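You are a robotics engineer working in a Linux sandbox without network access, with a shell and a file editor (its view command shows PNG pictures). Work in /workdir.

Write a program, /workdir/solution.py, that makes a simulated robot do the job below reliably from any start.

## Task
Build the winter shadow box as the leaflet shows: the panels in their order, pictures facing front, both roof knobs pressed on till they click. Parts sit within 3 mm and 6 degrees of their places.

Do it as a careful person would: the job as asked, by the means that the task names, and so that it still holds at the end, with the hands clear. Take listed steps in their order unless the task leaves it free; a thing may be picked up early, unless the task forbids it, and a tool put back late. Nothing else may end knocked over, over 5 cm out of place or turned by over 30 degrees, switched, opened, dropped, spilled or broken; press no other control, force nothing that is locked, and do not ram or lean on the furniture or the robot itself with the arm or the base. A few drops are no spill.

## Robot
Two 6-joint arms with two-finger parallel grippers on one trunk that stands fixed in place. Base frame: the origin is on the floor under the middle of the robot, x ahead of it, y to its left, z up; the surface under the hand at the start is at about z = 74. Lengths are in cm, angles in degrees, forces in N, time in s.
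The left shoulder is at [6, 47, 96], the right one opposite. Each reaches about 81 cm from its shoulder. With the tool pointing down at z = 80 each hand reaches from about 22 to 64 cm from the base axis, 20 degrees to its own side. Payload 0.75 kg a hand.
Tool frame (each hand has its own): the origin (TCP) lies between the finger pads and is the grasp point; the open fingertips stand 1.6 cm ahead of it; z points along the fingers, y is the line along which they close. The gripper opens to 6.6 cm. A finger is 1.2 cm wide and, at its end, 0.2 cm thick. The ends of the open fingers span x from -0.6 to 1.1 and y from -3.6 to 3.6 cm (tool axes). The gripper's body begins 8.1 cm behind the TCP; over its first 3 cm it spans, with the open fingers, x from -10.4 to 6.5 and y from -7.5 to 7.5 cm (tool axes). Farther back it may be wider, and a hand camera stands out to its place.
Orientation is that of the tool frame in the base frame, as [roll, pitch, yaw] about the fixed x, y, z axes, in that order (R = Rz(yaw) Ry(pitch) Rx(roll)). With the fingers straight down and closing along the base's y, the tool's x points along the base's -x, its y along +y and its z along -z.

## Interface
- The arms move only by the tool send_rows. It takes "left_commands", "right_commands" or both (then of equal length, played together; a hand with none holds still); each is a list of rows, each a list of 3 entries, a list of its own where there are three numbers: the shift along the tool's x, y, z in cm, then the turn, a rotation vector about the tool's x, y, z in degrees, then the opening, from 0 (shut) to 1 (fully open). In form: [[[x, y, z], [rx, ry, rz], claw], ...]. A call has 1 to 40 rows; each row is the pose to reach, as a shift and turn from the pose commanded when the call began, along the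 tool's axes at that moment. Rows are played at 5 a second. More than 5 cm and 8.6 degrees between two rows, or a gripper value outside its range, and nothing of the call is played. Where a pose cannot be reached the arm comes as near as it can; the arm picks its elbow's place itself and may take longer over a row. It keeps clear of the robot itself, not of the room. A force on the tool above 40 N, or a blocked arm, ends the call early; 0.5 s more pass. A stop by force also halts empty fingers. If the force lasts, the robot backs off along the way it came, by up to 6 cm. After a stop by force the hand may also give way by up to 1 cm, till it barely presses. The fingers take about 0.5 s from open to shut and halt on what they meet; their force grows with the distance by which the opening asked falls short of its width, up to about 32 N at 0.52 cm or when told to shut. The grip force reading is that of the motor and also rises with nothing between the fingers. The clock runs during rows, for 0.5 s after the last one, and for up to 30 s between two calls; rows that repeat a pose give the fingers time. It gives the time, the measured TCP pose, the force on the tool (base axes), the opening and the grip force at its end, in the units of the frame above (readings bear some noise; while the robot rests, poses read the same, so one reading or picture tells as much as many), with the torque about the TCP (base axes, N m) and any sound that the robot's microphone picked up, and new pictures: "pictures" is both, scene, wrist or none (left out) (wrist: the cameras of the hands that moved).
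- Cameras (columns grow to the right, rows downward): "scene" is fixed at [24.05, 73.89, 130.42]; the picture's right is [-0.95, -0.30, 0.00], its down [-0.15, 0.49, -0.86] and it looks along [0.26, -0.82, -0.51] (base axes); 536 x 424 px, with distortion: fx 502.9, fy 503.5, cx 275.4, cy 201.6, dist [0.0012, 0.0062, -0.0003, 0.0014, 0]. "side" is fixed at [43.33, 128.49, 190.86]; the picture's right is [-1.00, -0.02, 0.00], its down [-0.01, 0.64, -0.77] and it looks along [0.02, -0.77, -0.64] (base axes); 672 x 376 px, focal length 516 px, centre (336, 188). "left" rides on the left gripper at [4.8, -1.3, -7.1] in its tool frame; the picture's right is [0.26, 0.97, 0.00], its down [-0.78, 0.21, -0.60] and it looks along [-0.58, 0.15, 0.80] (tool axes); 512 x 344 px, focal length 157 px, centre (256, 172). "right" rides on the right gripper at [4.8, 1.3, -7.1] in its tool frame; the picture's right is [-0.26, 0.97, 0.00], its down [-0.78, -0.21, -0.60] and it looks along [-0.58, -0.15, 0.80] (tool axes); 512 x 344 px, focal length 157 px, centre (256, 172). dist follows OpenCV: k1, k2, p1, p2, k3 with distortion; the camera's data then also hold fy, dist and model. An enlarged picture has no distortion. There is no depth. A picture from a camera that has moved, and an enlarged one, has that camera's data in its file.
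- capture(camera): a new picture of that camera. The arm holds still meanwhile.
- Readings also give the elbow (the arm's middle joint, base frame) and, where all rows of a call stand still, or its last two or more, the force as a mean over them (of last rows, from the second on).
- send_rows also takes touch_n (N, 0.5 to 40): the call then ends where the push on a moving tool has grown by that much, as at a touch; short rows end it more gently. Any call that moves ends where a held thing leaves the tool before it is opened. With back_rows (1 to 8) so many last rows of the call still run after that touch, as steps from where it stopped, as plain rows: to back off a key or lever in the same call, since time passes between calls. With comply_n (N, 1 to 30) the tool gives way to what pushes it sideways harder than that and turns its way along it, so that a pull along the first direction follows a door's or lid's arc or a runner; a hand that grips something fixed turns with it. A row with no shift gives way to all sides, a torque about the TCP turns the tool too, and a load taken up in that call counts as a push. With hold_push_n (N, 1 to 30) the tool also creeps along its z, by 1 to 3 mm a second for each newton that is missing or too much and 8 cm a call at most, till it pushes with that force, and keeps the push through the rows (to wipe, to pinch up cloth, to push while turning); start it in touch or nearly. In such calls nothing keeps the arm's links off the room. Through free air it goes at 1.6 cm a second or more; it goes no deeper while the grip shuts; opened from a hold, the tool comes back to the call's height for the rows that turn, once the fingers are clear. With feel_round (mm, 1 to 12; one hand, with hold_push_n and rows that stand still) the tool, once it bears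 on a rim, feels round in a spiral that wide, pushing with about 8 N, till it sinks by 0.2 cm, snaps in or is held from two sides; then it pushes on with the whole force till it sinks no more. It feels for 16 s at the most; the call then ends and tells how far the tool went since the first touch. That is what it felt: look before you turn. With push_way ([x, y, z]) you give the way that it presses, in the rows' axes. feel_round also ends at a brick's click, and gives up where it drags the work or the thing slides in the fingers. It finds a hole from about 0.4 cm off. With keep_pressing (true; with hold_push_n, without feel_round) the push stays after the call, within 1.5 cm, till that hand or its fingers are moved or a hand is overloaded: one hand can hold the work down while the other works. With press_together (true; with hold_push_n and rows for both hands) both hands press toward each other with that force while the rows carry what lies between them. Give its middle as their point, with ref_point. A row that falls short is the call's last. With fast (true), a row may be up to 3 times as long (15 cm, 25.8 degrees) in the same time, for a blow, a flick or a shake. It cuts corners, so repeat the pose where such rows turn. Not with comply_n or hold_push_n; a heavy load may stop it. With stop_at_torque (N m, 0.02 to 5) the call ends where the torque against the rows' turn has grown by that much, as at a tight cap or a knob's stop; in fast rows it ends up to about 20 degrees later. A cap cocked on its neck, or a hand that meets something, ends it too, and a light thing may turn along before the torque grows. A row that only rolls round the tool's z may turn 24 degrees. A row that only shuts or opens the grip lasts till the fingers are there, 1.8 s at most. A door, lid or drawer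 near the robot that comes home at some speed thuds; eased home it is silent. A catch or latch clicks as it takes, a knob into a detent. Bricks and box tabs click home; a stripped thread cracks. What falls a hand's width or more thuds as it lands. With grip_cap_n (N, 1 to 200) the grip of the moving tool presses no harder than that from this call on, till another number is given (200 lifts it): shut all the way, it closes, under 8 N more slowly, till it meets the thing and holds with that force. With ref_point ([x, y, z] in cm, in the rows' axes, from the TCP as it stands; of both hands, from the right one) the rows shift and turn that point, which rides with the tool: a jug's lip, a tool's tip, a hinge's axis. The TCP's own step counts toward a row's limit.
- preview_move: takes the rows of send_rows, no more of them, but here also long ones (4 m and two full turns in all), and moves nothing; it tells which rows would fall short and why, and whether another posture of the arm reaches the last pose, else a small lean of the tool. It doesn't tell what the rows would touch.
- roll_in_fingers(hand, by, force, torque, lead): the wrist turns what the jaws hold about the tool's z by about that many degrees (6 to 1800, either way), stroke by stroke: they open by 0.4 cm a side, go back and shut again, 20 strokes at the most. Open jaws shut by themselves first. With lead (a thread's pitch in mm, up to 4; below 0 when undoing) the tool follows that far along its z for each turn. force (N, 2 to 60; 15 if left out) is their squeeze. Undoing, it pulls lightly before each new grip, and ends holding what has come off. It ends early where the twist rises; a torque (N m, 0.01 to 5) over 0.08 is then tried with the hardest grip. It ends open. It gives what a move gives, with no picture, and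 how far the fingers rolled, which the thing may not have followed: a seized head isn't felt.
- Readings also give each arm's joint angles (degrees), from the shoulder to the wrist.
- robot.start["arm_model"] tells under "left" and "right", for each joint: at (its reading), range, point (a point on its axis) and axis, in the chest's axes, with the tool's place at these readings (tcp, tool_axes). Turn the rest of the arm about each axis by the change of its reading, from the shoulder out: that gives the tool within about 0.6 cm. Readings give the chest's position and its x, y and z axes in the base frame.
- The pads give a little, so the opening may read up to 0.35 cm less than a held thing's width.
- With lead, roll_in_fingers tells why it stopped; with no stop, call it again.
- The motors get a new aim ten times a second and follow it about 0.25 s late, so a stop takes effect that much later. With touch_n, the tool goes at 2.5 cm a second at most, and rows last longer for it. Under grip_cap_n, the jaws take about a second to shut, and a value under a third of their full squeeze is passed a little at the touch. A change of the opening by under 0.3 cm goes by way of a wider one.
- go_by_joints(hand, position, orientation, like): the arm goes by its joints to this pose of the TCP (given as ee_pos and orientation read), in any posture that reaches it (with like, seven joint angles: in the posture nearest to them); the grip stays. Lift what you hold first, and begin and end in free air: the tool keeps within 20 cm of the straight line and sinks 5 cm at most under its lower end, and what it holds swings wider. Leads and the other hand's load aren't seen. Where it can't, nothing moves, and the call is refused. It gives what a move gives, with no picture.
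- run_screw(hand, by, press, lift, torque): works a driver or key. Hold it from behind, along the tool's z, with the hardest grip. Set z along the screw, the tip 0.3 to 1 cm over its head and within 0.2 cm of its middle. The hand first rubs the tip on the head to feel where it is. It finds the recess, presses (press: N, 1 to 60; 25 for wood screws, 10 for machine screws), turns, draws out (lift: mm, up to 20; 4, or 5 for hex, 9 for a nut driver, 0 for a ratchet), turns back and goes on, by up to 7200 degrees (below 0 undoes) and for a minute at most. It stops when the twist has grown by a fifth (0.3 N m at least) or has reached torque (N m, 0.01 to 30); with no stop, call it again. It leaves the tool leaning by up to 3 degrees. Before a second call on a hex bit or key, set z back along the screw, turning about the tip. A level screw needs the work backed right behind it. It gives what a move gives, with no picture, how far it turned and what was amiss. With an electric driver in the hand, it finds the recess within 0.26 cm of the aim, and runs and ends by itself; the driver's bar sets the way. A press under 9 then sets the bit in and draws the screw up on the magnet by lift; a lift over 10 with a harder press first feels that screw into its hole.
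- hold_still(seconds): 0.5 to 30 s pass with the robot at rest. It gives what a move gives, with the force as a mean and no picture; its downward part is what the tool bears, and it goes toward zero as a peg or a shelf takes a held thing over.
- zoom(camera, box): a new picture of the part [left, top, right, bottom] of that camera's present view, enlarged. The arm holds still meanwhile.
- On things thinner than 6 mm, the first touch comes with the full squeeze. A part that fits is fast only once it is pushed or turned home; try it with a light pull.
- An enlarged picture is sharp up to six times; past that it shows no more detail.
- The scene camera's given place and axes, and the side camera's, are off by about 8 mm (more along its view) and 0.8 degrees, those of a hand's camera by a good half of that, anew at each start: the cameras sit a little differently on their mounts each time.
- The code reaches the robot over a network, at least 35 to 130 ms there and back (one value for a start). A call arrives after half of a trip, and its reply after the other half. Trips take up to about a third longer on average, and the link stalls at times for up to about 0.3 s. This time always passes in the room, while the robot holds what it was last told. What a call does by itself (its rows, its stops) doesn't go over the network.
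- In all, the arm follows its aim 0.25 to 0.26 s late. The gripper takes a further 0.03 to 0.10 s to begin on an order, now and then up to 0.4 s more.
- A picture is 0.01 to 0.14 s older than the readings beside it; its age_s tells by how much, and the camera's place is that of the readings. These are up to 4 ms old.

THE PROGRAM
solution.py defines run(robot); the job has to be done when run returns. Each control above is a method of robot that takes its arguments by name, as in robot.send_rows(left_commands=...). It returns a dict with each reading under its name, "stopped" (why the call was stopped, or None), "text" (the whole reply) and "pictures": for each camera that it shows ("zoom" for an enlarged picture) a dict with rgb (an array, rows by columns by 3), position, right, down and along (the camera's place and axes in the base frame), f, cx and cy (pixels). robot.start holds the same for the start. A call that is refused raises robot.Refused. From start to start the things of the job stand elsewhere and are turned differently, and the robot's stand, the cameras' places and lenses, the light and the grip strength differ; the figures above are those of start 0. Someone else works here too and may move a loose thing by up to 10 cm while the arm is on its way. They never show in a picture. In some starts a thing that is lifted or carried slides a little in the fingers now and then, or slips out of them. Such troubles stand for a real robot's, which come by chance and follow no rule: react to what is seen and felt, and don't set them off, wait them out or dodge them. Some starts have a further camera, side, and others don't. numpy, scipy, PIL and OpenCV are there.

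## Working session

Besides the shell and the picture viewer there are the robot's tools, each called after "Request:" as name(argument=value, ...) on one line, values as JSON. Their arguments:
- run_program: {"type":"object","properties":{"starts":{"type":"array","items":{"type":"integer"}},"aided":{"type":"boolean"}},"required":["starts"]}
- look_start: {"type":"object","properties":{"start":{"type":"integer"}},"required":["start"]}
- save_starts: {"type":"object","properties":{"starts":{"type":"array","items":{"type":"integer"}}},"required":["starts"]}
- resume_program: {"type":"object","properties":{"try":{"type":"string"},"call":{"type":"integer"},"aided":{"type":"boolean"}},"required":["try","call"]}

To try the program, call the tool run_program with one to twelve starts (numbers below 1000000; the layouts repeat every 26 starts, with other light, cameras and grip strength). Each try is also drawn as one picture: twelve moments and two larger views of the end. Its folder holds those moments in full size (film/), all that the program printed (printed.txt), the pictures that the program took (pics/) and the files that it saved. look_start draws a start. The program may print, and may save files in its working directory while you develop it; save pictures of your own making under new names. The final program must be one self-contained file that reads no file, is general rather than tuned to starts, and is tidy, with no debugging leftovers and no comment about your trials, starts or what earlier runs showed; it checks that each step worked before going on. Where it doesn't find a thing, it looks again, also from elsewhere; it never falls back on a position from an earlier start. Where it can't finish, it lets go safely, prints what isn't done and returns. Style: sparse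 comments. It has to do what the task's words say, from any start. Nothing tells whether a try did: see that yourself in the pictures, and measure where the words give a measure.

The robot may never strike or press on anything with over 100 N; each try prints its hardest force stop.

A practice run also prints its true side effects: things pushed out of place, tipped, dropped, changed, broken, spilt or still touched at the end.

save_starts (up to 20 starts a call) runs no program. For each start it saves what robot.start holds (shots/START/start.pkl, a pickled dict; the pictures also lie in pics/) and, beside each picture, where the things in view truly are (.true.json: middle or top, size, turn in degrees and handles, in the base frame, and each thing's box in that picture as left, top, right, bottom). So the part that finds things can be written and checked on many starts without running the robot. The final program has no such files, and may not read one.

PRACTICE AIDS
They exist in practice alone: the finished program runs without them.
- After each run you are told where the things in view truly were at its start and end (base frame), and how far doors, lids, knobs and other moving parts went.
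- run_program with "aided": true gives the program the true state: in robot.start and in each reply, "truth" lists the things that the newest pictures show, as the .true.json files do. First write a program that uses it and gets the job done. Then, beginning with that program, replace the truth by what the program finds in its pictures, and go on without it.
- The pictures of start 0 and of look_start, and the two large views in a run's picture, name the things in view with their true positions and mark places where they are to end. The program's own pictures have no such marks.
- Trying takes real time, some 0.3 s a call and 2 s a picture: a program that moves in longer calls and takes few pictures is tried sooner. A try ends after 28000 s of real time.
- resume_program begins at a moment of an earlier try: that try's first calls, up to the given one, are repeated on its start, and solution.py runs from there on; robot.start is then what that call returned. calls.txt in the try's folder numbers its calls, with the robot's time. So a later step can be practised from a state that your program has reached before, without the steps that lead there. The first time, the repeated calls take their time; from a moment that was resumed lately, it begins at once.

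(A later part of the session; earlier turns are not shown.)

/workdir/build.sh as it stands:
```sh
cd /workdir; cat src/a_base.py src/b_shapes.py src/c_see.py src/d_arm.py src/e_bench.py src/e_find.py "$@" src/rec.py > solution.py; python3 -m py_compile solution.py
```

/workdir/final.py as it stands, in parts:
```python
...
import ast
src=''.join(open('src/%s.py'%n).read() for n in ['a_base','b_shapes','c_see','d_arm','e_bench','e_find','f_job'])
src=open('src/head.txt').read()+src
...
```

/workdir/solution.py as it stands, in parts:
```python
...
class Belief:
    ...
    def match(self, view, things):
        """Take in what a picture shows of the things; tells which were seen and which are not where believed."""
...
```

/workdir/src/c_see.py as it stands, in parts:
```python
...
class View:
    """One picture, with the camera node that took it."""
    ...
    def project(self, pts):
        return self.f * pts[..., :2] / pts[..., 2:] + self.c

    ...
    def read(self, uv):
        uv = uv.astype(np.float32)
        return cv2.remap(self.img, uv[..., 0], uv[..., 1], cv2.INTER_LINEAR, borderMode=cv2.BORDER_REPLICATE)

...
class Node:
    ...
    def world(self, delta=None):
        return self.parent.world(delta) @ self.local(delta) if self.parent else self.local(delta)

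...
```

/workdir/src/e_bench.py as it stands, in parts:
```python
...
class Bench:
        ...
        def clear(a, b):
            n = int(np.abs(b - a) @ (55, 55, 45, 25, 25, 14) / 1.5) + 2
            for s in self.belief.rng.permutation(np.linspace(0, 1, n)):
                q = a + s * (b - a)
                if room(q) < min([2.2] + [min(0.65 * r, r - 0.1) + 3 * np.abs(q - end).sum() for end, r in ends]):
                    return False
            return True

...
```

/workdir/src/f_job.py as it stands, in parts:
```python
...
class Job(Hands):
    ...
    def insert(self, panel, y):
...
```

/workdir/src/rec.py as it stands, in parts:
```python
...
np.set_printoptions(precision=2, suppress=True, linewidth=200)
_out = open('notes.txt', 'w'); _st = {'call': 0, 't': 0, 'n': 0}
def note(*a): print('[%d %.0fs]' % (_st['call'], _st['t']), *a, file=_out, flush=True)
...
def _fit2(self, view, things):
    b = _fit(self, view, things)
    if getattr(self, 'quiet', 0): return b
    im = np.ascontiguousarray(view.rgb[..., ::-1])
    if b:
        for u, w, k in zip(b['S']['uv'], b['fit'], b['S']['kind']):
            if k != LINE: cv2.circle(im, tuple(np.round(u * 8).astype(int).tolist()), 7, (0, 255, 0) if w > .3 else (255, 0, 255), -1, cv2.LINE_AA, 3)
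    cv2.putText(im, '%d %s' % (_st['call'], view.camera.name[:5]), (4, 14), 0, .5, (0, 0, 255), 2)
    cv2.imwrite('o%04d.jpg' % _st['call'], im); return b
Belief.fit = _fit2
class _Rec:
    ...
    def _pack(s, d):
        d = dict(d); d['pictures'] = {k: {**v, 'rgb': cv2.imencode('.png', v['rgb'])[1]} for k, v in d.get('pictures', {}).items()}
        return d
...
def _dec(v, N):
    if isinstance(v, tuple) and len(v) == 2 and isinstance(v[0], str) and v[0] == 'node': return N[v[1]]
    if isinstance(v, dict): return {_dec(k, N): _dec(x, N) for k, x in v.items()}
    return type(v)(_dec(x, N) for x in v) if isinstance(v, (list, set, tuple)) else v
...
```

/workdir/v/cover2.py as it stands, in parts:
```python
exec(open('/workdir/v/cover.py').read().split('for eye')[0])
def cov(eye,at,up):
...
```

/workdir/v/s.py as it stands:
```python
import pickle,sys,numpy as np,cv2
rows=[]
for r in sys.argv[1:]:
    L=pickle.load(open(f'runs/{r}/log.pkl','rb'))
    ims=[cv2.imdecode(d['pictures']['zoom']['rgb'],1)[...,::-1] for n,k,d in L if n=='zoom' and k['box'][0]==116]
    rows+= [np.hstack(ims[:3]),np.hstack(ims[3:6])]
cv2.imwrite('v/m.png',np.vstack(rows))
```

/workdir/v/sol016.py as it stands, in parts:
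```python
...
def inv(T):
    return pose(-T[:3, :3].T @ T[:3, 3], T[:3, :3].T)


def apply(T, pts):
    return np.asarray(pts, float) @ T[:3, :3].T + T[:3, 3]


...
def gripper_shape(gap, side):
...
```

Request:
run_program(starts=[200,201,202,204,206,207,208,210,211,212,145,135], aided=true)

```text
start 200: the program ran to its end; ended at 528 s after 231 calls; force stops 0; side effects: none; picture: runs/021_start200/film.png
truly, at the start (base frame, cm): grooved frame middle [37.2, -6.1, 81.1], turned 82.0 degrees; arch panel middle [59.7, 15.2, 79.6], turned -90.0 degrees; snowman panel middle [66.3, -19.2, 79.6], turned -90.0 degrees; fir panel middle [45.5, 15.2, 79.6], turned -90.0 degrees; cottage panel middle [52.5, -19.2, 79.6], turned -90.0 degrees; tower panel middle [66.5, 15.2, 79.6], turned -90.0 degrees; mountain panel middle [59.5, -19.2, 79.6], turned -90.0 degrees; sky panel middle [52.3, 15.2, 79.6], turned -90.0 degrees; roof board middle [70.8, -34.9, 75.7], turned 169.0 degrees; battery tea light middle [58.9, 30.4, 76.4], turned 16.0 degrees; battery tea light middle [50.4, 37.8, 76.2], turned 138.0 degrees; roof knob middle [45.0, -21.0, 75.6], turned 90.0 degrees; roof knob middle [45.0, -29.0, 75.6], turned 90.0 degrees; slotted kit board middle [55.5, -2.0, 75.1], turned -90.0 degrees
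truly, at the end (base frame, cm): grooved frame middle [29.8, -0.3, 80.7], turned -90.0 degrees; arch panel middle [59.8, 15.2, 79.6], turned -90.0 degrees; snowman panel middle [40.1, 0.3, 76.5], turned -90.0 degrees; fir panel middle [27.7, -2.1, 82.2], turned 142.0 degrees; cottage panel middle [52.5, -19.2, 79.6], turned -90.0 degrees; tower panel middle [66.5, 15.2, 79.6], turned -90.0 degrees; mountain panel middle [59.5, -19.2, 79.6], turned -90.0 degrees; sky panel middle [42.2, 5.0, 76.2], turned -72.0 degrees; roof board middle [67.0, -35.4, 75.7], turned 164.0 degrees; battery tea light middle [56.9, 1.9, 76.4], turned 135.0 degrees; battery tea light middle [42.2, 14.4, 76.4], turned 104.0 degrees; roof knob middle [44.6, -21.1, 75.6], turned 90.0 degrees; roof knob middle [41.9, -21.0, 75.6], turned 63.0 degrees
cpu 96 wall 757

start 201: the program ran to its end; ended at 501 s after 238 calls; force stops 0; side effects: none; picture: runs/021_start201/film.png
truly, at the start (base frame, cm): grooved frame middle [38.8, -4.6, 81.1], turned -71.0 degrees; arch panel middle [59.7, 15.2, 79.6], turned -90.0 degrees; snowman panel middle [66.3, -19.2, 79.6], turned -90.0 degrees; fir panel middle [45.5, 15.2, 79.6], turned -90.0 degrees; cottage panel middle [52.5, -19.2, 79.6], turned -90.0 degrees; tower panel middle [66.5, 15.2, 79.6], turned -90.0 degrees; mountain panel middle [59.5, -19.2, 79.6], turned -90.0 degrees; sky panel middle [52.3, 15.2, 79.6], turned -90.0 degrees; roof board middle [70.3, -37.3, 75.7], turned -3.0 degrees; battery tea light middle [39.2, 13.4, 76.2], turned -145.0 degrees; battery tea light middle [37.6, 26.6, 75.8], turned 57.0 degrees; roof knob middle [44.2, -20.0, 75.6], turned 39.0 degrees; roof knob middle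 [45.0, -29.0, 75.6], turned 90.0 degrees; slotted kit board middle [55.5, -2.0, 75.1], turned -90.0 degrees
truly, at the end (base frame, cm): grooved frame middle [30.2, 0.2, 80.7], turned -90.0 degrees; arch panel middle [63.1, 15.3, 79.5], turned -90.0 degrees; snowman panel middle [62.3, -15.1, 78.6], turned -90.0 degrees; fir panel middle [45.5, 15.2, 79.6], turned -90.0 degrees; cottage panel middle [34.8, -5.5, 81.3], turned -89.0 degrees; tower panel middle [66.8, 15.2, 79.6], turned -90.0 degrees; mountain panel middle [59.2, -19.2, 79.6], turned -90.0 degrees; sky panel middle [52.3, 15.2, 79.6], turned -90.0 degrees; roof board middle [70.5, -37.3, 75.7], turned -3.0 degrees; battery tea light middle [41.6, 22.4, 76.4], turned 57.0 degrees; battery tea light middle [35.4, 26.1, 75.8], turned 55.0 degrees; roof knob middle [44.5, 3.9, 75.5], turned -153.0 degrees; roof knob middle [36.1, -16.8, 75.0], turned 20.0 degrees
cpu 97 wall 664

start 202: the program ran to its end; ended at 484 s after 230 calls; force stops 0; side effects: none; picture: runs/021_start202/film.png
truly, at the start (base frame, cm): grooved frame middle [57.1, -2.0, 81.3], turned -90.0 degrees; arch panel middle [59.7, 15.2, 79.6], turned -90.0 degrees; snowman panel middle [66.3, -19.2, 79.6], turned -90.0 degrees; fir panel middle [45.5, 15.2, 79.6], turned -90.0 degrees; cottage panel middle [52.5, -19.2, 79.6], turned -90.0 degrees; tower panel middle [66.5, 15.2, 79.6], turned -90.0 degrees; mountain panel middle [59.5, -19.2, 79.6], turned -90.0 degrees; sky panel middle [52.3, 15.2, 79.6], turned -90.0 degrees; roof board middle [63.2, -40.3, 75.7], turned 115.0 degrees; battery tea light middle [37.1, 12.8, 75.8], turned 172.0 degrees; battery tea light middle [45.6, 37.5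, 76.3], turned 174.0 degrees; roof knob middle [45.0, -21.0, 75.6], turned 90.0 degrees; roof knob middle [45.0, -29.0, 75.6], turned 90.0 degrees; slotted kit board middle [55.5, -2.0, 75.1], turned -90.0 degrees
truly, at the end (base frame, cm): grooved frame middle [29.5, 0.6, 80.7], turned -90.0 degrees; arch panel middle [25.9, 0.6, 86.0], turned -90.0 degrees; snowman panel middle [66.5, -19.2, 79.6], turned -90.0 degrees; fir panel middle [45.3, 15.2, 79.6], turned -90.0 degrees; cottage panel middle [37.0, -9.5, 77.8], turned -90.0 degrees; tower panel middle [66.5, 15.2, 79.6], turned -90.0 degrees; mountain panel middle [45.2, -5.2, 74.7], turned -90.0 degrees; sky panel middle [52.3, 15.2, 79.6], turned -90.0 degrees; roof board middle [58.1, -30.6, 76.7], turned 78.0 degrees; battery tea light middle [29.7, 24.3, 75.8], turned -18.0 degrees; battery tea light middle [37.0, 16.3, 75.8], turned 144.0 degrees; roof knob middle [46.4, -14.3, 75.5], turned -44.0 degrees; roof knob middle [45.1, -24.6, 75.6], turned 76.0 degrees
cpu 67 wall 624

start 204: the program ran to its end; ended at 457 s after 199 calls; force stops 0; side effects: none; picture: runs/021_start204/film.png
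truly, at the start (base frame, cm): grooved frame middle [37.6, -5.9, 81.1], turned 1.0 degrees; arch panel middle [59.7, 15.2, 79.6], turned -90.0 degrees; snowman panel middle [66.3, -19.2, 79.6], turned -90.0 degrees; fir panel middle [45.5, 15.2, 79.6], turned -90.0 degrees; cottage panel middle [52.5, -19.2, 79.6], turned -90.0 degrees; tower panel middle [66.5, 15.2, 79.6], turned -90.0 degrees; mountain panel middle [59.5, -19.2, 79.6], turned -90.0 degrees; sky panel middle [52.3, 15.2, 79.6], turned -90.0 degrees; roof board middle [63.6, -41.7, 75.7], turned -166.0 degrees; battery tea light middle [44.3, 28.6, 76.4], turned -42.0 degrees; battery tea light middle [65.3, 34.6, 76.4], turned -171.0 degrees; roof knob middle [45.0, -21.0, 75.6], turned 90.0 degrees; roof knob middle [45.0, -29.0, 75.6], turned 90.0 degrees; slotted kit board middle [55.5, -2.0, 75.1], turned -90.0 degrees
truly, at the end (base frame, cm): grooved frame middle [30.5, 0.5, 80.7], turned -91.0 degrees; arch panel middle [31.3, 0.4, 87.7], turned -97.0 degrees; snowman panel middle [70.2, -19.6, 79.6], turned -92.0 degrees; fir panel middle [39.1, 10.5, 75.6], turned -77.0 degrees; cottage panel middle [56.5, -19.1, 79.6], turned -92.0 degrees; tower panel middle [71.8, 14.7, 79.6], turned -92.0 degrees; mountain panel middle [63.5, -19.4, 79.6], turned -92.0 degrees; sky panel middle [35.6, 1.1, 81.5], turned -88.0 degrees; roof board middle [64.4, -41.6, 75.7], turned -168.0 degrees; battery tea light middle [48.6, 26.5, 76.4], turned -23.0 degrees; battery tea light middle [70.9, 34.2, 76.4], turned -173.0 degrees; roof knob middle [46.9, -17.5, 75.6], turned 55.0 degrees; roof knob middle [48.3, -28.6, 75.6], turned 88.0 degrees
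cpu 103 wall 680

start 206: the program ran to its end; ended at 486 s after 219 calls; force stops 0; side effects: none; picture: runs/021_start206/film.png
truly, at the start (base frame, cm): grooved frame middle [37.7, -7.5, 81.1], turned -14.0 degrees; arch panel middle [59.8, 11.3, 79.6], turned -90.0 degrees; snowman panel middle [66.4, -23.1, 79.6], turned -90.0 degrees; fir panel middle [45.5, 11.2, 79.6], turned -90.0 degrees; cottage panel middle [52.6, -23.2, 79.6], turned -90.0 degrees; tower panel middle [66.5, 11.3, 79.6], turned -90.0 degrees; mountain panel middle [59.6, -23.1, 79.6], turned -90.0 degrees; sky panel middle [52.3, 11.2, 79.6], turned -90.0 degrees; roof board middle [62.6, -47.6, 75.6], turned -171.0 degrees; battery tea light middle [39.2, 15.6, 76.2], turned 109.0 degrees; battery tea light middle [58.3, 32.1, 76.4], turned 149.0 degrees; roof knob middle [45.1, -25.0, 75.6], turned 90.0 degrees; roof knob middle [45.1, -33.0, 75.6], turned 90.0 degrees; slotted kit board middle [55.6, -6.0, 75.1], turned -90.0 degrees
truly, at the end (base frame, cm): grooved frame middle [30.2, 0.0, 80.7], turned -90.0 degrees; arch panel middle [59.8, 11.3, 79.6], turned -90.0 degrees; snowman panel middle [55.2, -7.9, 74.7], turned -90.0 degrees; fir panel middle [38.7, 11.9, 75.7], turned -72.0 degrees; cottage panel middle [52.3, -23.1, 79.6], turned -90.0 degrees; tower panel middle [66.5, 11.3, 79.6], turned -90.0 degrees; mountain panel middle [55.1, -20.2, 78.6], turned -99.0 degrees; sky panel middle [52.3, 11.2, 79.6], turned -90.0 degrees; roof board middle [58.9, -35.1, 76.6], turned -151.0 degrees; battery tea light middle [44.9, 5.1, 75.9], turned 119.0 degrees; battery tea light middle [45.9, 12.6, 78.0], turned -60.0 degrees; roof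 knob middle [42.9, -22.7, 75.6], turned 73.0 degrees; roof knob middle [44.1, -30.9, 75.6], turned 81.0 degrees
cpu 96 wall 728

start 207: the program ran to its end; ended at 473 s after 203 calls; force stops 0; side effects: none; picture: runs/021_start207/film.png
truly, at the start (base frame, cm): grooved frame middle [47.8, -8.0, 81.3], turned 87.0 degrees; arch panel middle [59.9, 9.4, 79.6], turned -90.0 degrees; snowman panel middle [66.5, -25.0, 79.6], turned -90.0 degrees; fir panel middle [45.7, 9.4, 79.6], turned -90.0 degrees; cottage panel middle [52.7, -25.0, 79.6], turned -90.0 degrees; tower panel middle [66.7, 9.4, 79.6], turned -90.0 degrees; mountain panel middle [59.7, -25.0, 79.6], turned -90.0 degrees; sky panel middle [52.5, 9.4, 79.6], turned -90.0 degrees; roof board middle [69.9, -44.5, 75.7], turned 78.0 degrees; battery tea light middle [43.5, 25.9, 76.4], turned -114.0 degrees; battery tea light middle [57.7, 19.4, 76.4], turned -173.0 degrees; roof knob middle [44.8, -28.2, 75.6], turned -105.0 degrees; roof knob middle [45.2, -34.8, 75.6], turned 90.0 degrees; folded blue t-shirt middle [59.7, 65.0, 77.1], turned -89.0 degrees; folded blue t-shirt middle [60.7, 65.4, 75.0], turned -91.0 degrees; slotted kit board middle [55.7, -7.8, 75.1], turned -90.0 degrees
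truly, at the end (base frame, cm): grooved frame middle [30.3, 0.0, 80.7], turned -91.0 degrees; arch panel middle [26.0, 0.3, 87.6], turned -110.0 degrees; snowman panel middle [66.5, -25.0, 79.6], turned -90.0 degrees; fir panel middle [25.4, 0.2, 87.7], turned -80.0 degrees; cottage panel middle [52.7, -25.0, 79.6], turned -90.0 degrees; tower panel middle [40.7, 0.2, 76.4], turned -85.0 degrees; mountain panel middle [59.7, -25.0, 79.6], turned -90.0 degrees; sky panel middle [52.5, 9.4, 79.6], turned -90.0 degrees; roof board middle [67.8, -43.6, 75.7], turned 77.0 degrees; battery tea light middle [47.0, 22.0, 76.4], turned -119.0 degrees; battery tea light middle [42.5, 3.9, 77.5], turned 3.0 degrees; roof knob middle [26.5, -12.1, 75.0], turned 141.0 degrees; roof knob middle [31.9, -1.4, 76.8], turned -118.0 degrees
cpu 59 wall 642

start 208: the program ran to its end; ended at 454 s after 210 calls; force stops 0; side effects: none; picture: runs/021_start208/film.png
truly, at the start (base frame, cm): grooved frame middle [57.1, -2.0, 81.3], turned -90.0 degrees; arch panel middle [59.7, 15.2, 79.6], turned -90.0 degrees; snowman panel middle [66.3, -19.2, 79.6], turned -90.0 degrees; fir panel middle [45.5, 15.2, 79.6], turned -90.0 degrees; cottage panel middle [52.5, -19.2, 79.6], turned -90.0 degrees; tower panel middle [66.5, 15.2, 79.6], turned -90.0 degrees; mountain panel middle [59.5, -19.2, 79.6], turned -90.0 degrees; sky panel middle [52.3, 15.2, 79.6], turned -90.0 degrees; roof board middle [51.7, -40.0, 75.7], turned 83.0 degrees; battery tea light middle [53.2, 33.1, 76.4], turned -91.0 degrees; battery tea light middle [29.7, 26.4, 75.8], turned -100.0 degrees; roof knob middle [45.0, -21.0, 75.6], turned 90.0 degrees; roof knob middle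 [45.0, -29.0, 75.6], turned 90.0 degrees; slotted kit board middle [55.5, -2.0, 75.1], turned -90.0 degrees
truly, at the end (base frame, cm): grooved frame middle [29.9, -0.2, 80.7], turned -92.0 degrees; arch panel middle [19.3, 0.2, 78.9], turned -88.0 degrees; snowman panel middle [66.5, -19.2, 79.6], turned -90.0 degrees; fir panel middle [37.0, 13.4, 78.4], turned -82.0 degrees; cottage panel middle [27.9, -0.6, 87.4], turned -91.0 degrees; tower panel middle [66.5, 15.2, 79.6], turned -90.0 degrees; mountain panel middle [59.5, -19.2, 79.6], turned -90.0 degrees; sky panel middle [52.3, 15.2, 79.6], turned -90.0 degrees; roof board middle [48.8, -34.1, 75.7], turned 83.0 degrees; battery tea light middle [42.6, 6.3, 76.4], turned -122.0 degrees; battery tea light middle [23.9, 24.3, 75.8], turned 70.0 degrees; roof knob middle [44.0, -20.4, 75.6], turned 82.0 degrees; roof knob middle [32.0, 0.8, 76.8], turned -4.0 degrees
cpu 67 wall 632

start 210: the program ran to its end; ended at 444 s after 210 calls; force stops 0; side effects: none; picture: runs/021_start210/film.png
truly, at the start (base frame, cm): grooved frame middle [57.1, -2.0, 81.3], turned -90.0 degrees; arch panel middle [59.7, 15.2, 79.6], turned -90.0 degrees; snowman panel middle [66.3, -19.2, 79.6], turned -90.0 degrees; fir panel middle [45.5, 15.2, 79.6], turned -90.0 degrees; cottage panel middle [52.5, -19.2, 79.6], turned -90.0 degrees; tower panel middle [66.5, 15.2, 79.6], turned -90.0 degrees; mountain panel middle [59.5, -19.2, 79.6], turned -90.0 degrees; sky panel middle [52.3, 15.2, 79.6], turned -90.0 degrees; roof board middle [60.1, -39.7, 75.7], turned -178.0 degrees; battery tea light middle [53.8, 25.3, 76.4], turned -114.0 degrees; battery tea light middle [40.7, 22.9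, 76.4], turned 102.0 degrees; roof knob middle [45.0, -21.0, 75.6], turned 90.0 degrees; roof knob middle [45.0, -29.0, 75.6], turned 90.0 degrees; slotted kit board middle [55.5, -2.0, 75.1], turned -90.0 degrees
truly, at the end (base frame, cm): grooved frame middle [29.9, -0.2, 80.7], turned -90.0 degrees; arch panel middle [57.9, 14.8, 79.3], turned -90.0 degrees; snowman panel middle [66.2, -19.1, 79.6], turned -90.0 degrees; fir panel middle [45.4, 15.2, 79.6], turned -90.0 degrees; cottage panel middle [35.3, -12.8, 80.0], turned -84.0 degrees; tower panel middle [61.3, 10.9, 77.8], turned -81.0 degrees; mountain panel middle [41.1, -5.8, 75.7], turned -91.0 degrees; sky panel middle [52.4, 15.2, 79.6], turned -90.0 degrees; roof board middle [39.4, -1.5, 81.8], turned -89.0 degrees; battery tea light middle [49.7, 46.9, 75.8], turned -73.0 degrees; battery tea light middle [38.5, 21.0, 76.1], turned 99.0 degrees; roof knob middle [42.6, -20.9, 75.6], turned 82.0 degrees; roof knob middle [26.5, 2.8, 76.8], turned -29.0 degrees; slotted kit board middle [55.4, -2.0, 75.1], turned -90.0 degrees
cpu 65 wall 612

start 211: the program ran to its end; ended at 451 s after 216 calls; force stops 0; side effects: none; picture: runs/021_start211/film.png
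truly, at the start (base frame, cm): grooved frame middle [56.8, -1.3, 81.3], turned -91.0 degrees; arch panel middle [59.7, 15.9, 79.6], turned -91.0 degrees; snowman panel middle [65.8, -18.6, 79.6], turned -91.0 degrees; fir panel middle [45.5, 16.1, 79.6], turned -91.0 degrees; cottage panel middle [52.0, -18.4, 79.6], turned -91.0 degrees; tower panel middle [66.5, 15.8, 79.6], turned -91.0 degrees; mountain panel middle [59.0, -18.5, 79.6], turned -91.0 degrees; sky panel middle [52.3, 16.0, 79.6], turned -91.0 degrees; roof board middle [61.9, -40.1, 75.7], turned -120.0 degrees; battery tea light middle [41.2, 35.5, 76.4], turned -139.0 degrees; battery tea light middle [53.1, 34.5, 76.4], turned -172.0 degrees; roof knob middle [44.5, -20.1, 75.6], turned 89.0 degrees; roof knob middle [43.4, -29.8, 75.6], turned 133.0 degrees; slotted kit board middle [55.2, -1.2, 75.1], turned -91.0 degrees
truly, at the end (base frame, cm): grooved frame middle [29.1, 0.5, 80.7], turned -90.0 degrees; arch panel middle [59.8, 15.8, 79.6], turned -91.0 degrees; snowman panel middle [61.7, -17.0, 78.6], turned -94.0 degrees; fir panel middle [33.7, 11.0, 80.3], turned -91.0 degrees; cottage panel middle [52.0, -18.4, 79.6], turned -91.0 degrees; tower panel middle [66.4, 15.8, 79.6], turned -91.0 degrees; mountain panel middle [58.7, -18.5, 79.6], turned -91.0 degrees; sky panel middle [55.2, 14.6, 76.3], turned -110.0 degrees; roof board middle [39.8, -7.6, 77.0], turned -93.0 degrees; battery tea light middle [39.2, 36.0, 76.2], turned -133.0 degrees; battery tea light middle [50.6, -11.8, 76.4], turned 102.0 degrees; roof knob middle [29.8, -9.3, 75.0], turned -10.0 degrees; roof knob middle [40.8, -28.1, 75.6], turned 123.0 degrees; slotted kit board middle [55.2, -1.2, 75.1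], turned -91.0 degrees
cpu 69 wall 614

start 212: the program ran to its end; ended at 446 s after 217 calls; force stops 0; side effects: none; picture: runs/021_start212/film.png
truly, at the start (base frame, cm): grooved frame middle [57.1, -2.0, 81.3], turned -90.0 degrees; arch panel middle [59.7, 15.2, 79.6], turned -90.0 degrees; snowman panel middle [66.3, -19.2, 79.6], turned -90.0 degrees; fir panel middle [45.5, 15.2, 79.6], turned -90.0 degrees; cottage panel middle [52.5, -19.2, 79.6], turned -90.0 degrees; tower panel middle [66.5, 15.2, 79.6], turned -90.0 degrees; mountain panel middle [59.5, -19.2, 79.6], turned -90.0 degrees; sky panel middle [52.3, 15.2, 79.6], turned -90.0 degrees; roof board middle [62.4, -42.9, 75.6], turned -114.0 degrees; battery tea light middle [54.1, 36.1, 76.4], turned -65.0 degrees; battery tea light middle [62.6, 26.5, 76.4], turned 148.0 degrees; roof knob middle [45.0, -21.0, 75.6], turned 90.0 degrees; roof knob middle [45.0, -29.0, 75.6], turned 90.0 degrees; slotted kit board middle [55.5, -2.0, 75.1], turned -90.0 degrees
truly, at the end (base frame, cm): grooved frame middle [29.6, 0.6, 80.7], turned -89.0 degrees; arch panel middle [47.1, 5.9, 79.4], turned -86.0 degrees; snowman panel middle [66.3, -19.2, 79.6], turned -90.0 degrees; fir panel middle [45.2, 15.2, 79.6], turned -90.0 degrees; cottage panel middle [42.3, -15.4, 74.7], turned -88.0 degrees; tower panel middle [68.0, 12.9, 76.1], turned -84.0 degrees; mountain panel middle [59.7, -19.1, 79.6], turned -90.0 degrees; sky panel middle [52.5, 15.2, 79.6], turned -90.0 degrees; roof board middle [55.5, -32.9, 76.5], turned -114.0 degrees; battery tea light middle [49.7, 12.8, 77.1], turned 112.0 degrees; battery tea light middle [55.0, 22.3, 76.4], turned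 99.0 degrees; roof knob middle [39.4, -14.6, 75.0], turned 127.0 degrees; roof knob middle [37.8, -20.6, 75.8], turned 40.0 degrees
cpu 62 wall 591

start 145: the program ran to its end; ended at 461 s after 214 calls; force stops 0; side effects: none; picture: runs/021_start145/film.png
truly, at the start (base frame, cm): grooved frame middle [44.0, -11.1, 81.1], turned -81.0 degrees; arch panel middle [64.7, 10.2, 79.6], turned -90.0 degrees; snowman panel middle [71.3, -24.2, 79.6], turned -90.0 degrees; fir panel middle [50.5, 10.2, 79.6], turned -90.0 degrees; cottage panel middle [57.5, -24.2, 79.6], turned -90.0 degrees; tower panel middle [71.5, 10.2, 79.6], turned -90.0 degrees; mountain panel middle [64.5, -24.2, 79.6], turned -90.0 degrees; sky panel middle [57.3, 10.2, 79.6], turned -90.0 degrees; roof board middle [58.3, -44.8, 75.7], turned 16.0 degrees; battery tea light middle [51.9, 20.6, 76.4], turned 19.0 degrees; battery tea light middle [63.2, 37.2, 75.8], turned -76.0 degrees; roof knob middle [50.4, -27.8, 75.6], turned -107.0 degrees; roof knob middle [49.9, -32.4, 75.6], turned 135.0 degrees; folded blue t-shirt middle [64.7, 70.0, 77.1], turned -89.0 degrees; folded blue t-shirt middle [65.7, 70.4, 75.0], turned -91.0 degrees; slotted kit board middle [60.5, -7.0, 75.1], turned -90.0 degrees
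truly, at the end (base frame, cm): grooved frame middle [31.3, 0.0, 80.7], turned -90.0 degrees; arch panel middle [42.7, -2.5, 76.2], turned -94.0 degrees; snowman panel middle [71.2, -23.8, 79.6], turned -90.0 degrees; fir panel middle [24.0, 1.0, 86.3], turned -53.0 degrees; cottage panel middle [57.4, -23.9, 79.6], turned -90.0 degrees; tower panel middle [71.1, 10.5, 79.6], turned -90.0 degrees; mountain panel middle [38.2, -0.7, 77.2], turned -60.0 degrees; sky panel middle [56.9, 10.4, 79.6], turned -89.0 degrees; roof board middle [23.9, -3.8, 87.6], turned 101.0 degrees; battery tea light middle [41.3, 13.4, 75.8], turned -89.0 degrees; battery tea light middle [44.2, 0.3, 76.7], turned -114.0 degrees; roof knob middle [28.3, 3.7, 76.8], turned -27.0 degrees; roof knob middle [48.3, -29.3, 75.6], turned 123.0 degrees; slotted kit board middle [60.2, -6.7, 75.1], turned -90.0 degrees
cpu 61 wall 616

start 135: the program ran to its end; ended at 483 s after 220 calls; force stops 0; side effects: none; picture: runs/021_start135/film.png
truly, at the start (base frame, cm): grooved frame middle [49.8, -15.0, 81.3], turned 89.0 degrees; arch panel middle [59.8, 1.8, 79.6], turned -91.0 degrees; snowman panel middle [65.9, -32.7, 79.6], turned -91.0 degrees; fir panel middle [45.5, 2.0, 79.6], turned -91.0 degrees; cottage panel middle [52.1, -32.5, 79.6], turned -91.0 degrees; tower panel middle [66.5, 1.7, 79.6], turned -91.0 degrees; mountain panel middle [59.1, -32.6, 79.6], turned -91.0 degrees; sky panel middle [52.4, 1.9, 79.6], turned -91.0 degrees; roof board middle [55.9, -56.1, 75.6], turned 139.0 degrees; battery tea light middle [40.8, 17.8, 76.4], turned -60.0 degrees; battery tea light middle [68.6, -8.4, 76.4], turned 16.0 degrees; roof knob middle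 [45.8, -35.7, 75.6], turned -2.0 degrees; roof knob middle [43.7, -43.0, 75.6], turned 57.0 degrees; slotted kit board middle [55.3, -15.4, 75.1], turned -91.0 degrees
truly, at the end (base frame, cm): grooved frame middle [29.5, -0.1, 80.7], turned -88.0 degrees; arch panel middle [56.0, 2.6, 79.5], turned -91.0 degrees; snowman panel middle [31.0, -0.9, 87.3], turned -95.0 degrees; fir panel middle [45.5, 2.0, 79.6], turned -91.0 degrees; cottage panel middle [38.8, -17.2, 74.6], turned -90.0 degrees; tower panel middle [66.5, 1.7, 79.6], turned -91.0 degrees; mountain panel middle [59.4, -31.8, 79.6], turned -91.0 degrees; sky panel middle [52.3, 1.9, 79.6], turned -91.0 degrees; roof board middle [54.2, -43.9, 76.7], turned 160.0 degrees; battery tea light middle [43.3, 7.9, 76.4], turned -8.0 degrees; battery tea light middle [41.7, -4.1, 76.4], turned 73.0 degrees; roof knob middle [45.4, -35.6, 75.6], turned -2.0 degrees; roof knob middle [44.2, -28.6, 75.6], turned 110.0 degrees; slotted kit board middle [55.3, -15.4, 75.1], turned -91.0 degrees
cpu 63 wall 621
```

```bash
cd /workdir; cp bak/final_020.py solution.py; python3 - <<'EOF'
import re,glob,numpy as np
rows=[]
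for d in sorted(glob.glob('runs/021_*')):
    seen={}
    for l in open(d+'/notes.txt'):
        m=re.match(r'\[(\d+) \d+s\] FALLEN (\d+) ([a-z ]+) (left|right) \[(.*?)\] (.*)',l)
        if m:
            T=eval(m[6]); lost=np.array(m[5].split(),float)
            e=seen.setdefault(m[2],dict(name=m[3],lost=lost,calls=[],T=[])); e['calls'].append(int(m[1])); e['T']+=T
    for k,e in seen.items():
        ts=sorted({(tuple(c),y,t) for c,y,t in e['T']},key=lambda t:np.linalg.norm(np.array(t[0][:2])-e['lost'][:2]))
        rows.append((e['name'].split()[-1],d[-3:],e['name'].split()[0],e['calls'],e['lost'].round().astype(int).tolist(),ts[:1]))
for r in sorted(rows): print(*r[1:])
EOF
```

```text
135 knob [93, 95] [43, -26, 86] [((44.2, -28.6, 75.6), 110.0, 0)]
135 knob [178, 180] [43, -34, 83] [((45.4, -35.6, 75.6), -2.0, 0)]
145 knob [87, 90] [29, 7, 90] [((28.3, 3.7, 76.8), -27.0, 180)]
145 knob [172, 174] [46, -26, 82] [((48.3, -29.3, 75.6), 123.0, 0)]
200 knob [102, 104] [41, -17, 90] [((41.9, -21.0, 75.6), 63.0, 0)]
200 knob [187, 189] [43, -21, 84] [((44.6, -21.1, 75.6), 90.0, 0)]
201 knob [108, 110, 113] [34, -3, 91] [((44.5, 3.9, 75.5), -153.0, 90)]
201 knob [197, 199, 202] [35, -16, 89] [((36.1, -16.8, 75.0), 20.0, 0)]
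202 knob [106, 108] [45, -19, 82] [((45.0, -21.0, 75.6), 90.0, 0)]
202 knob [188, 190, 193] [33, -10, 89] [((46.4, -14.3, 75.5), -44.0, 90)]
204 knob [84, 86] [46, -17, 86] [((46.9, -17.5, 75.6), 55.0, 0)]
206 knob [96, 98] [44, -26, 86] [((45.1, -25.0, 75.6), 90.0, 0)]
206 knob [180, 182] [41, -20, 84] [((42.9, -22.7, 75.6), 73.0, 0)]
207 knob [75, 78] [29, 1, 98] [((31.9, -1.4, 76.8), -118.0, 0)]
207 knob [162, 164, 167] [26, -11, 98] [((26.5, -12.1, 75.0), 141.0, 0)]
208 knob [90, 93] [28, 5, 95] [((32.0, 0.8, 76.8), -4.0, 0)]
208 knob [169, 171] [42, -18, 84] [((44.0, -20.4, 75.6), 82.0, 0)]
210 knob [83, 86] [27, 5, 96] [((26.5, 2.8, 76.8), -29.0, 0)]
210 knob [168, 170] [41, -19, 88] [((42.6, -20.9, 75.6), 82.0, 0)]
211 knob [84, 86] [41, -24, 90] [((40.8, -28.1, 75.6), 123.0, 0)]
211 knob [171, 173, 176] [28, -8, 92] [((29.8, -9.3, 75.0), -10.0, 0)]
212 knob [86, 88, 91] [41, -12, 89] [((41.6, -15.5, 75.6), 117.0, 0)]
212 knob [175, 177] [36, -19, 92] [((37.8, -20.6, 75.8), 40.0, 0)]
135 tea [73, 75, 78] [38, 9, 89] [((43.3, 7.9, 76.4), -8.0, 91)]
135 tea [196, 198, 201] [37, -5, 88] [((41.7, -4.1, 76.4), 73.0, 0)]
145 tea [65, 67, 70] [44, 10, 86] [((41.3, 13.4, 75.8), -89.0, 0)]
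145 tea [190, 193] [40, -3, 84] [((44.2, 0.3, 76.7), -114.0, 30)]
200 tea [82, 84, 87] [42, 10, 90] [((42.2, 14.4, 76.4), 104.0, 0)]
200 tea [206, 208, 211] [50, 12, 84] [((42.2, 14.4, 76.4), 104.0, 0)]
201 tea [90, 92] [38, 20, 86] [((35.4, 26.1, 75.8), 55.0, 91)]
201 tea [217, 219] [42, 17, 94] [((41.6, 22.4, 76.4), 57.0, 0)]
202 tea [88, 90] [43, 12, 91] [((37.0, 16.3, 75.8), 144.0, 0)]
202 tea [208, 210] [28, 29, 83] [((29.7, 24.3, 75.8), -18.0, 0)]
204 tea [178, 180] [48, 25, 79] [((48.6, 26.5, 76.4), -23.0, 0)]
206 tea [75, 77, 80] [38, 4, 85] [((43.7, 5.4, 75.9), 146.0, 133)]
206 tea [198, 201] [44, 7, 92] [((44.9, 5.1, 75.9), 119.0, 133)]
207 tea [182, 185] [42, 3, 85] [((42.5, 3.9, 77.5), 3.0, 36)]
208 tea [71, 74] [40, 4, 87] [((42.6, 6.3, 76.4), -122.0, 0)]
208 tea [187, 189, 192] [35, 7, 91] [((42.6, 6.3, 76.4), -122.0, 0)]
210 tea [65, 67] [40, 16, 85] [((38.6, 21.0, 76.1), 100.0, 10)]
210 tea [186, 188] [50, 44, 98] [((49.7, 46.9, 75.8), -73.0, 0)]
211 tea [66, 68] [46, 17, 97] [((41.2, 35.5, 76.4), -139.0, 0)]
211 tea [191, 193] [41, 35, 82] [((39.2, 36.0, 76.2), -133.0, 12)]
212 tea [67, 69] [54, 19, 99] [((55.0, 22.3, 76.4), 99.0, 0)]
212 tea [193, 195, 198] [46, 11, 90] [((49.7, 12.8, 77.1), 112.0, 39)]
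135 arch [138, 141] [55, 2, 93] [((56.0, 2.6, 79.5), -91.0, 47)]
135 cottage [157, 159, 162] [40, -13, 88] [((38.8, -17.2, 74.6), -90.0, 95)]
135 snowman [111, 113, 116] [26, -3, 95] [((31.0, -0.9, 87.3), -95.0, 46)]
145 arch [154, 157] [39, -4, 93] [((42.3, -2.6, 76.1), -96.0, 76)]
145 fir [105, 107, 110] [25, 1, 92] [((26.1, 0.5, 87.6), -96.0, 43)]
145 mountain [126, 128, 131] [32, -3, 98] [((38.0, -1.9, 77.1), -49.0, 76)]
200 fir [120, 122, 125] [25, 4, 94] [((27.7, -2.1, 82.2), 142.0, 90)]
200 sky [141, 144] [42, 5, 85] [((42.1, 5.0, 76.2), -72.0, 85)]
200 snowman [165, 167, 170] [28, 0, 95] [((40.1, 0.3, 76.5), -90.0, 97)]
201 arch [152, 154] [58, 15, 86] [((63.1, 15.3, 79.5), -90.0, 47)]
201 cottage [129, 131, 134] [30, -3, 92] [((34.8, -5.5, 81.3), -89.0, 9)]
201 snowman [176, 178, 181] [59, -11, 90] [((62.3, -15.1, 78.6), -90.0, 38)]
202 arch [149, 151, 154] [25, 1, 92] [((25.9, 0.6, 86.0), -90.0, 90)]
202 cottage [126, 128, 131] [34, -5, 92] [((36.4, -9.3, 78.1), -101.0, 42)]
202 mountain [169, 172] [42, -3, 87] [((45.2, -5.2, 74.7), -90.0, 90)]
204 arch [151, 154] [25, -1, 91] [((31.3, 0.4, 87.7), -97.0, 39)]
204 fir [103, 105, 108] [33, 6, 92] [((38.9, 10.4, 75.6), -73.0, 85)]
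204 sky [124, 126, 129] [33, 0, 90] [((35.6, 1.1, 81.5), -88.0, 20)]
206 fir [159, 161, 164] [43, 11, 86] [((40.4, 10.1, 76.6), -72.0, 95)]
206 mountain [114, 116] [57, -24, 90] [((55.0, -23.4, 78.9), -90.0, 33)]
206 snowman [139, 141, 144] [56, -8, 86] [((55.2, -10.1, 74.7), -97.0, 90)]
207 arch [142, 144, 147] [20, 2, 94] [((26.1, 0.2, 87.8), -108.0, 35)]
207 fir [121, 124] [26, 0, 90] [((26.1, -0.1, 87.9), -92.0, 34)]
207 tower [100, 102, 105] [29, 0, 100] [((40.7, 0.2, 76.4), -85.0, 91)]
208 arch [148, 150, 153] [22, 1, 91] [((19.3, 0.2, 78.9), -88.0, 13)]
208 cottage [128, 130, 133] [26, -1, 93] [((27.9, -0.6, 87.4), -91.0, 39)]
208 fir [108, 110, 113] [36, 11, 90] [((37.0, 13.4, 78.4), -82.0, 31)]
210 cottage [103, 105, 108] [30, -6, 96] [((34.8, -11.4, 80.7), -91.0, 24)]
210 mountain [124, 127] [42, -3, 87] [((41.1, -5.8, 75.7), -91.0, 79)]
210 tower [148, 150, 153] [59, 7, 91] [((61.3, 10.9, 77.9), -81.0, 50)]
211 fir [104, 106, 109] [30, 5, 92] [((33.7, 11.0, 80.3), -91.0, 16)]
211 sky [151, 153, 156] [48, 10, 82] [((55.2, 14.6, 76.3), -110.0, 90)]
211 snowman [131, 133, 136] [61, -14, 88] [((61.7, -17.0, 78.6), -94.0, 38)]
212 arch [130, 133] [45, 6, 92] [((47.1, 6.2, 79.3), -91.0, 22)]
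212 cottage [110, 112] [44, -11, 88] [((42.3, -15.4, 74.7), -88.0, 90)]
212 tower [155, 157, 160] [67, 14, 87] [((68.0, 12.9, 76.1), -84.0, 70)]
135 roof [217, 219] [53, -36, 91] [((54.2, -43.9, 76.7), 160.0, 8)]
145 roof [209, 211, 214] [28, -1, 91] [((23.9, -3.8, 87.6), 101.0, 14)]
200 roof [228, 230] [66, -33, 102] [((67.0, -35.4, 75.7), 164.0, 0)]
201 roof [235, 237] [69, -36, 92] [((70.5, -37.3, 75.7), -3.0, 0)]
202 roof [227, 229] [57, -27, 91] [((58.1, -30.6, 76.7), 78.0, 6)]
204 roof [196, 198] [61, -36, 89] [((64.4, -41.6, 75.7), -168.0, 4)]
206 roof [216, 218] [56, -29, 91] [((58.9, -35.1, 76.6), -151.0, 8)]
207 roof [200, 202] [66, -37, 88] [((67.8, -43.6, 75.7), 77.0, 0)]
208 roof [207, 209] [48, -29, 89] [((48.8, -34.1, 75.7), 83.0, 0)]
210 roof [205, 207, 210] [29, -1, 92] [((39.4, -1.5, 81.8), -89.0, 39)]
211 roof [211, 213, 216] [33, -4, 94] [((39.8, -7.6, 77.0), -93.0, 7)]
212 roof [214, 216] [54, -22, 91] [((55.5, -32.9, 76.5), -114.0, 6)]
```

```bash
cd /workdir && cat > v/fallen.py <<'EOF'
# loads the drop data of run 021 (and 018): cases() -> (run, idx, name, [(call, job, view)], lost, truth)
import re,glob,pickle,os,sys,numpy as np,cv2
os.chdir('/workdir')
def load(extra=''):
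    src=''.join(open('src/%s.py'%n).read() for n in ['a_base','b_shapes','c_see','d_arm','e_bench','e_find','f_job'])+extra+open('src/rec.py').read()
    src=src.replace("open('notes.txt', 'w')","open('/tmp/notes%d.txt'%_os.getpid(), 'w')").replace("cv2.imwrite('o%04d.jpg' % _st['call'], im)","self.im = im")
    import types; m=types.ModuleType('sol'); sys.modules['sol']=m; exec(src,m.__dict__); return m
def cases(runs='021_*'):
    for d in sorted(glob.glob('runs/'+runs)):
        seen={}
        for l in open(d+'/notes.txt'):
            m=re.match(r'\[(\d+) \d+s\] FALLEN (\d+) ([a-z ]+) (left|right) \[(.*?)\] (.*)',l)
            if m:
                e=seen.setdefault(m[2],dict(run=d,idx=int(m[2]),name=m[3],lost=np.array(m[5].split(),float),calls=[],T=[])); e['calls'].append((int(m[1]),m[4])); e['T']+=eval(m[6])
        yield from seen.values()
_logs={}
def unpack(d):
    d=dict(d); d['pictures']={k:{**v,'rgb':cv2.imdecode(v['rgb'],1)} for k,v in d.get('pictures',{}).items()}; return d
def state(G,run,call,hand):
    if run not in _logs: _logs.clear(); _logs[run]=pickle.load(open(run+'/log.pkl','rb'))
    L=_logs[run]
    class R: start=unpack(L[0][2])
    job=G.Job(R); S=pickle.load(open(f'{run}/ck{call}.pkl','rb')); N=job.belief.nodes
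    for n,d in zip(N+[job],S[0]+[S[2]]): vars(n).update(G._dec(d,N))
    job.belief.P=S[1]
    for a in job.arms: a.shape=G.gripper_shape(round(max(a.gap,0),2),a.side)
    arm=getattr(job,hand); view=G.View(unpack(L[call][2])['pictures']['zoom'],arm.camera)
    return job,arm,view
def sheet(ims,out,n=4,s=0.92):
    ims=[cv2.resize(i,None,fx=s,fy=s,interpolation=cv2.INTER_AREA) for i in ims]; ims+=[ims[0]*0]*(-len(ims)%n)
    cv2.imwrite(out,np.vstack([np.hstack(ims[i:i+n]) for i in range(0,len(ims),n)]))
EOF
cat > /tmp/a.py <<'EOF'
import sys; sys.path.insert(0,'/workdir/v')
from fallen import *
G=load(); ims=[]
for e in cases():
    if 'panel' in e['name']:
        c,h=e['calls'][0]; job,arm,v=state(G,e['run'],c,h)
        t=np.array(e['T'][0][0]) if e['T'] else e['lost']
        u=v.project(G.apply(G.inv(arm.camera.world()),t)); im=np.ascontiguousarray(v.rgb[...,::-1])
        im=cv2.getRectSubPix(im,(210,210),tuple(map(float,u))); cv2.putText(im,e['run'][-3:]+' '+e['name'][:4],(2,12),0,.45,(0,0,255),1); ims.append(im)
sheet(ims,'/tmp/p.png',9,1.0)
EOF
python3 /tmp/a.py
```

```text
(no output)
```

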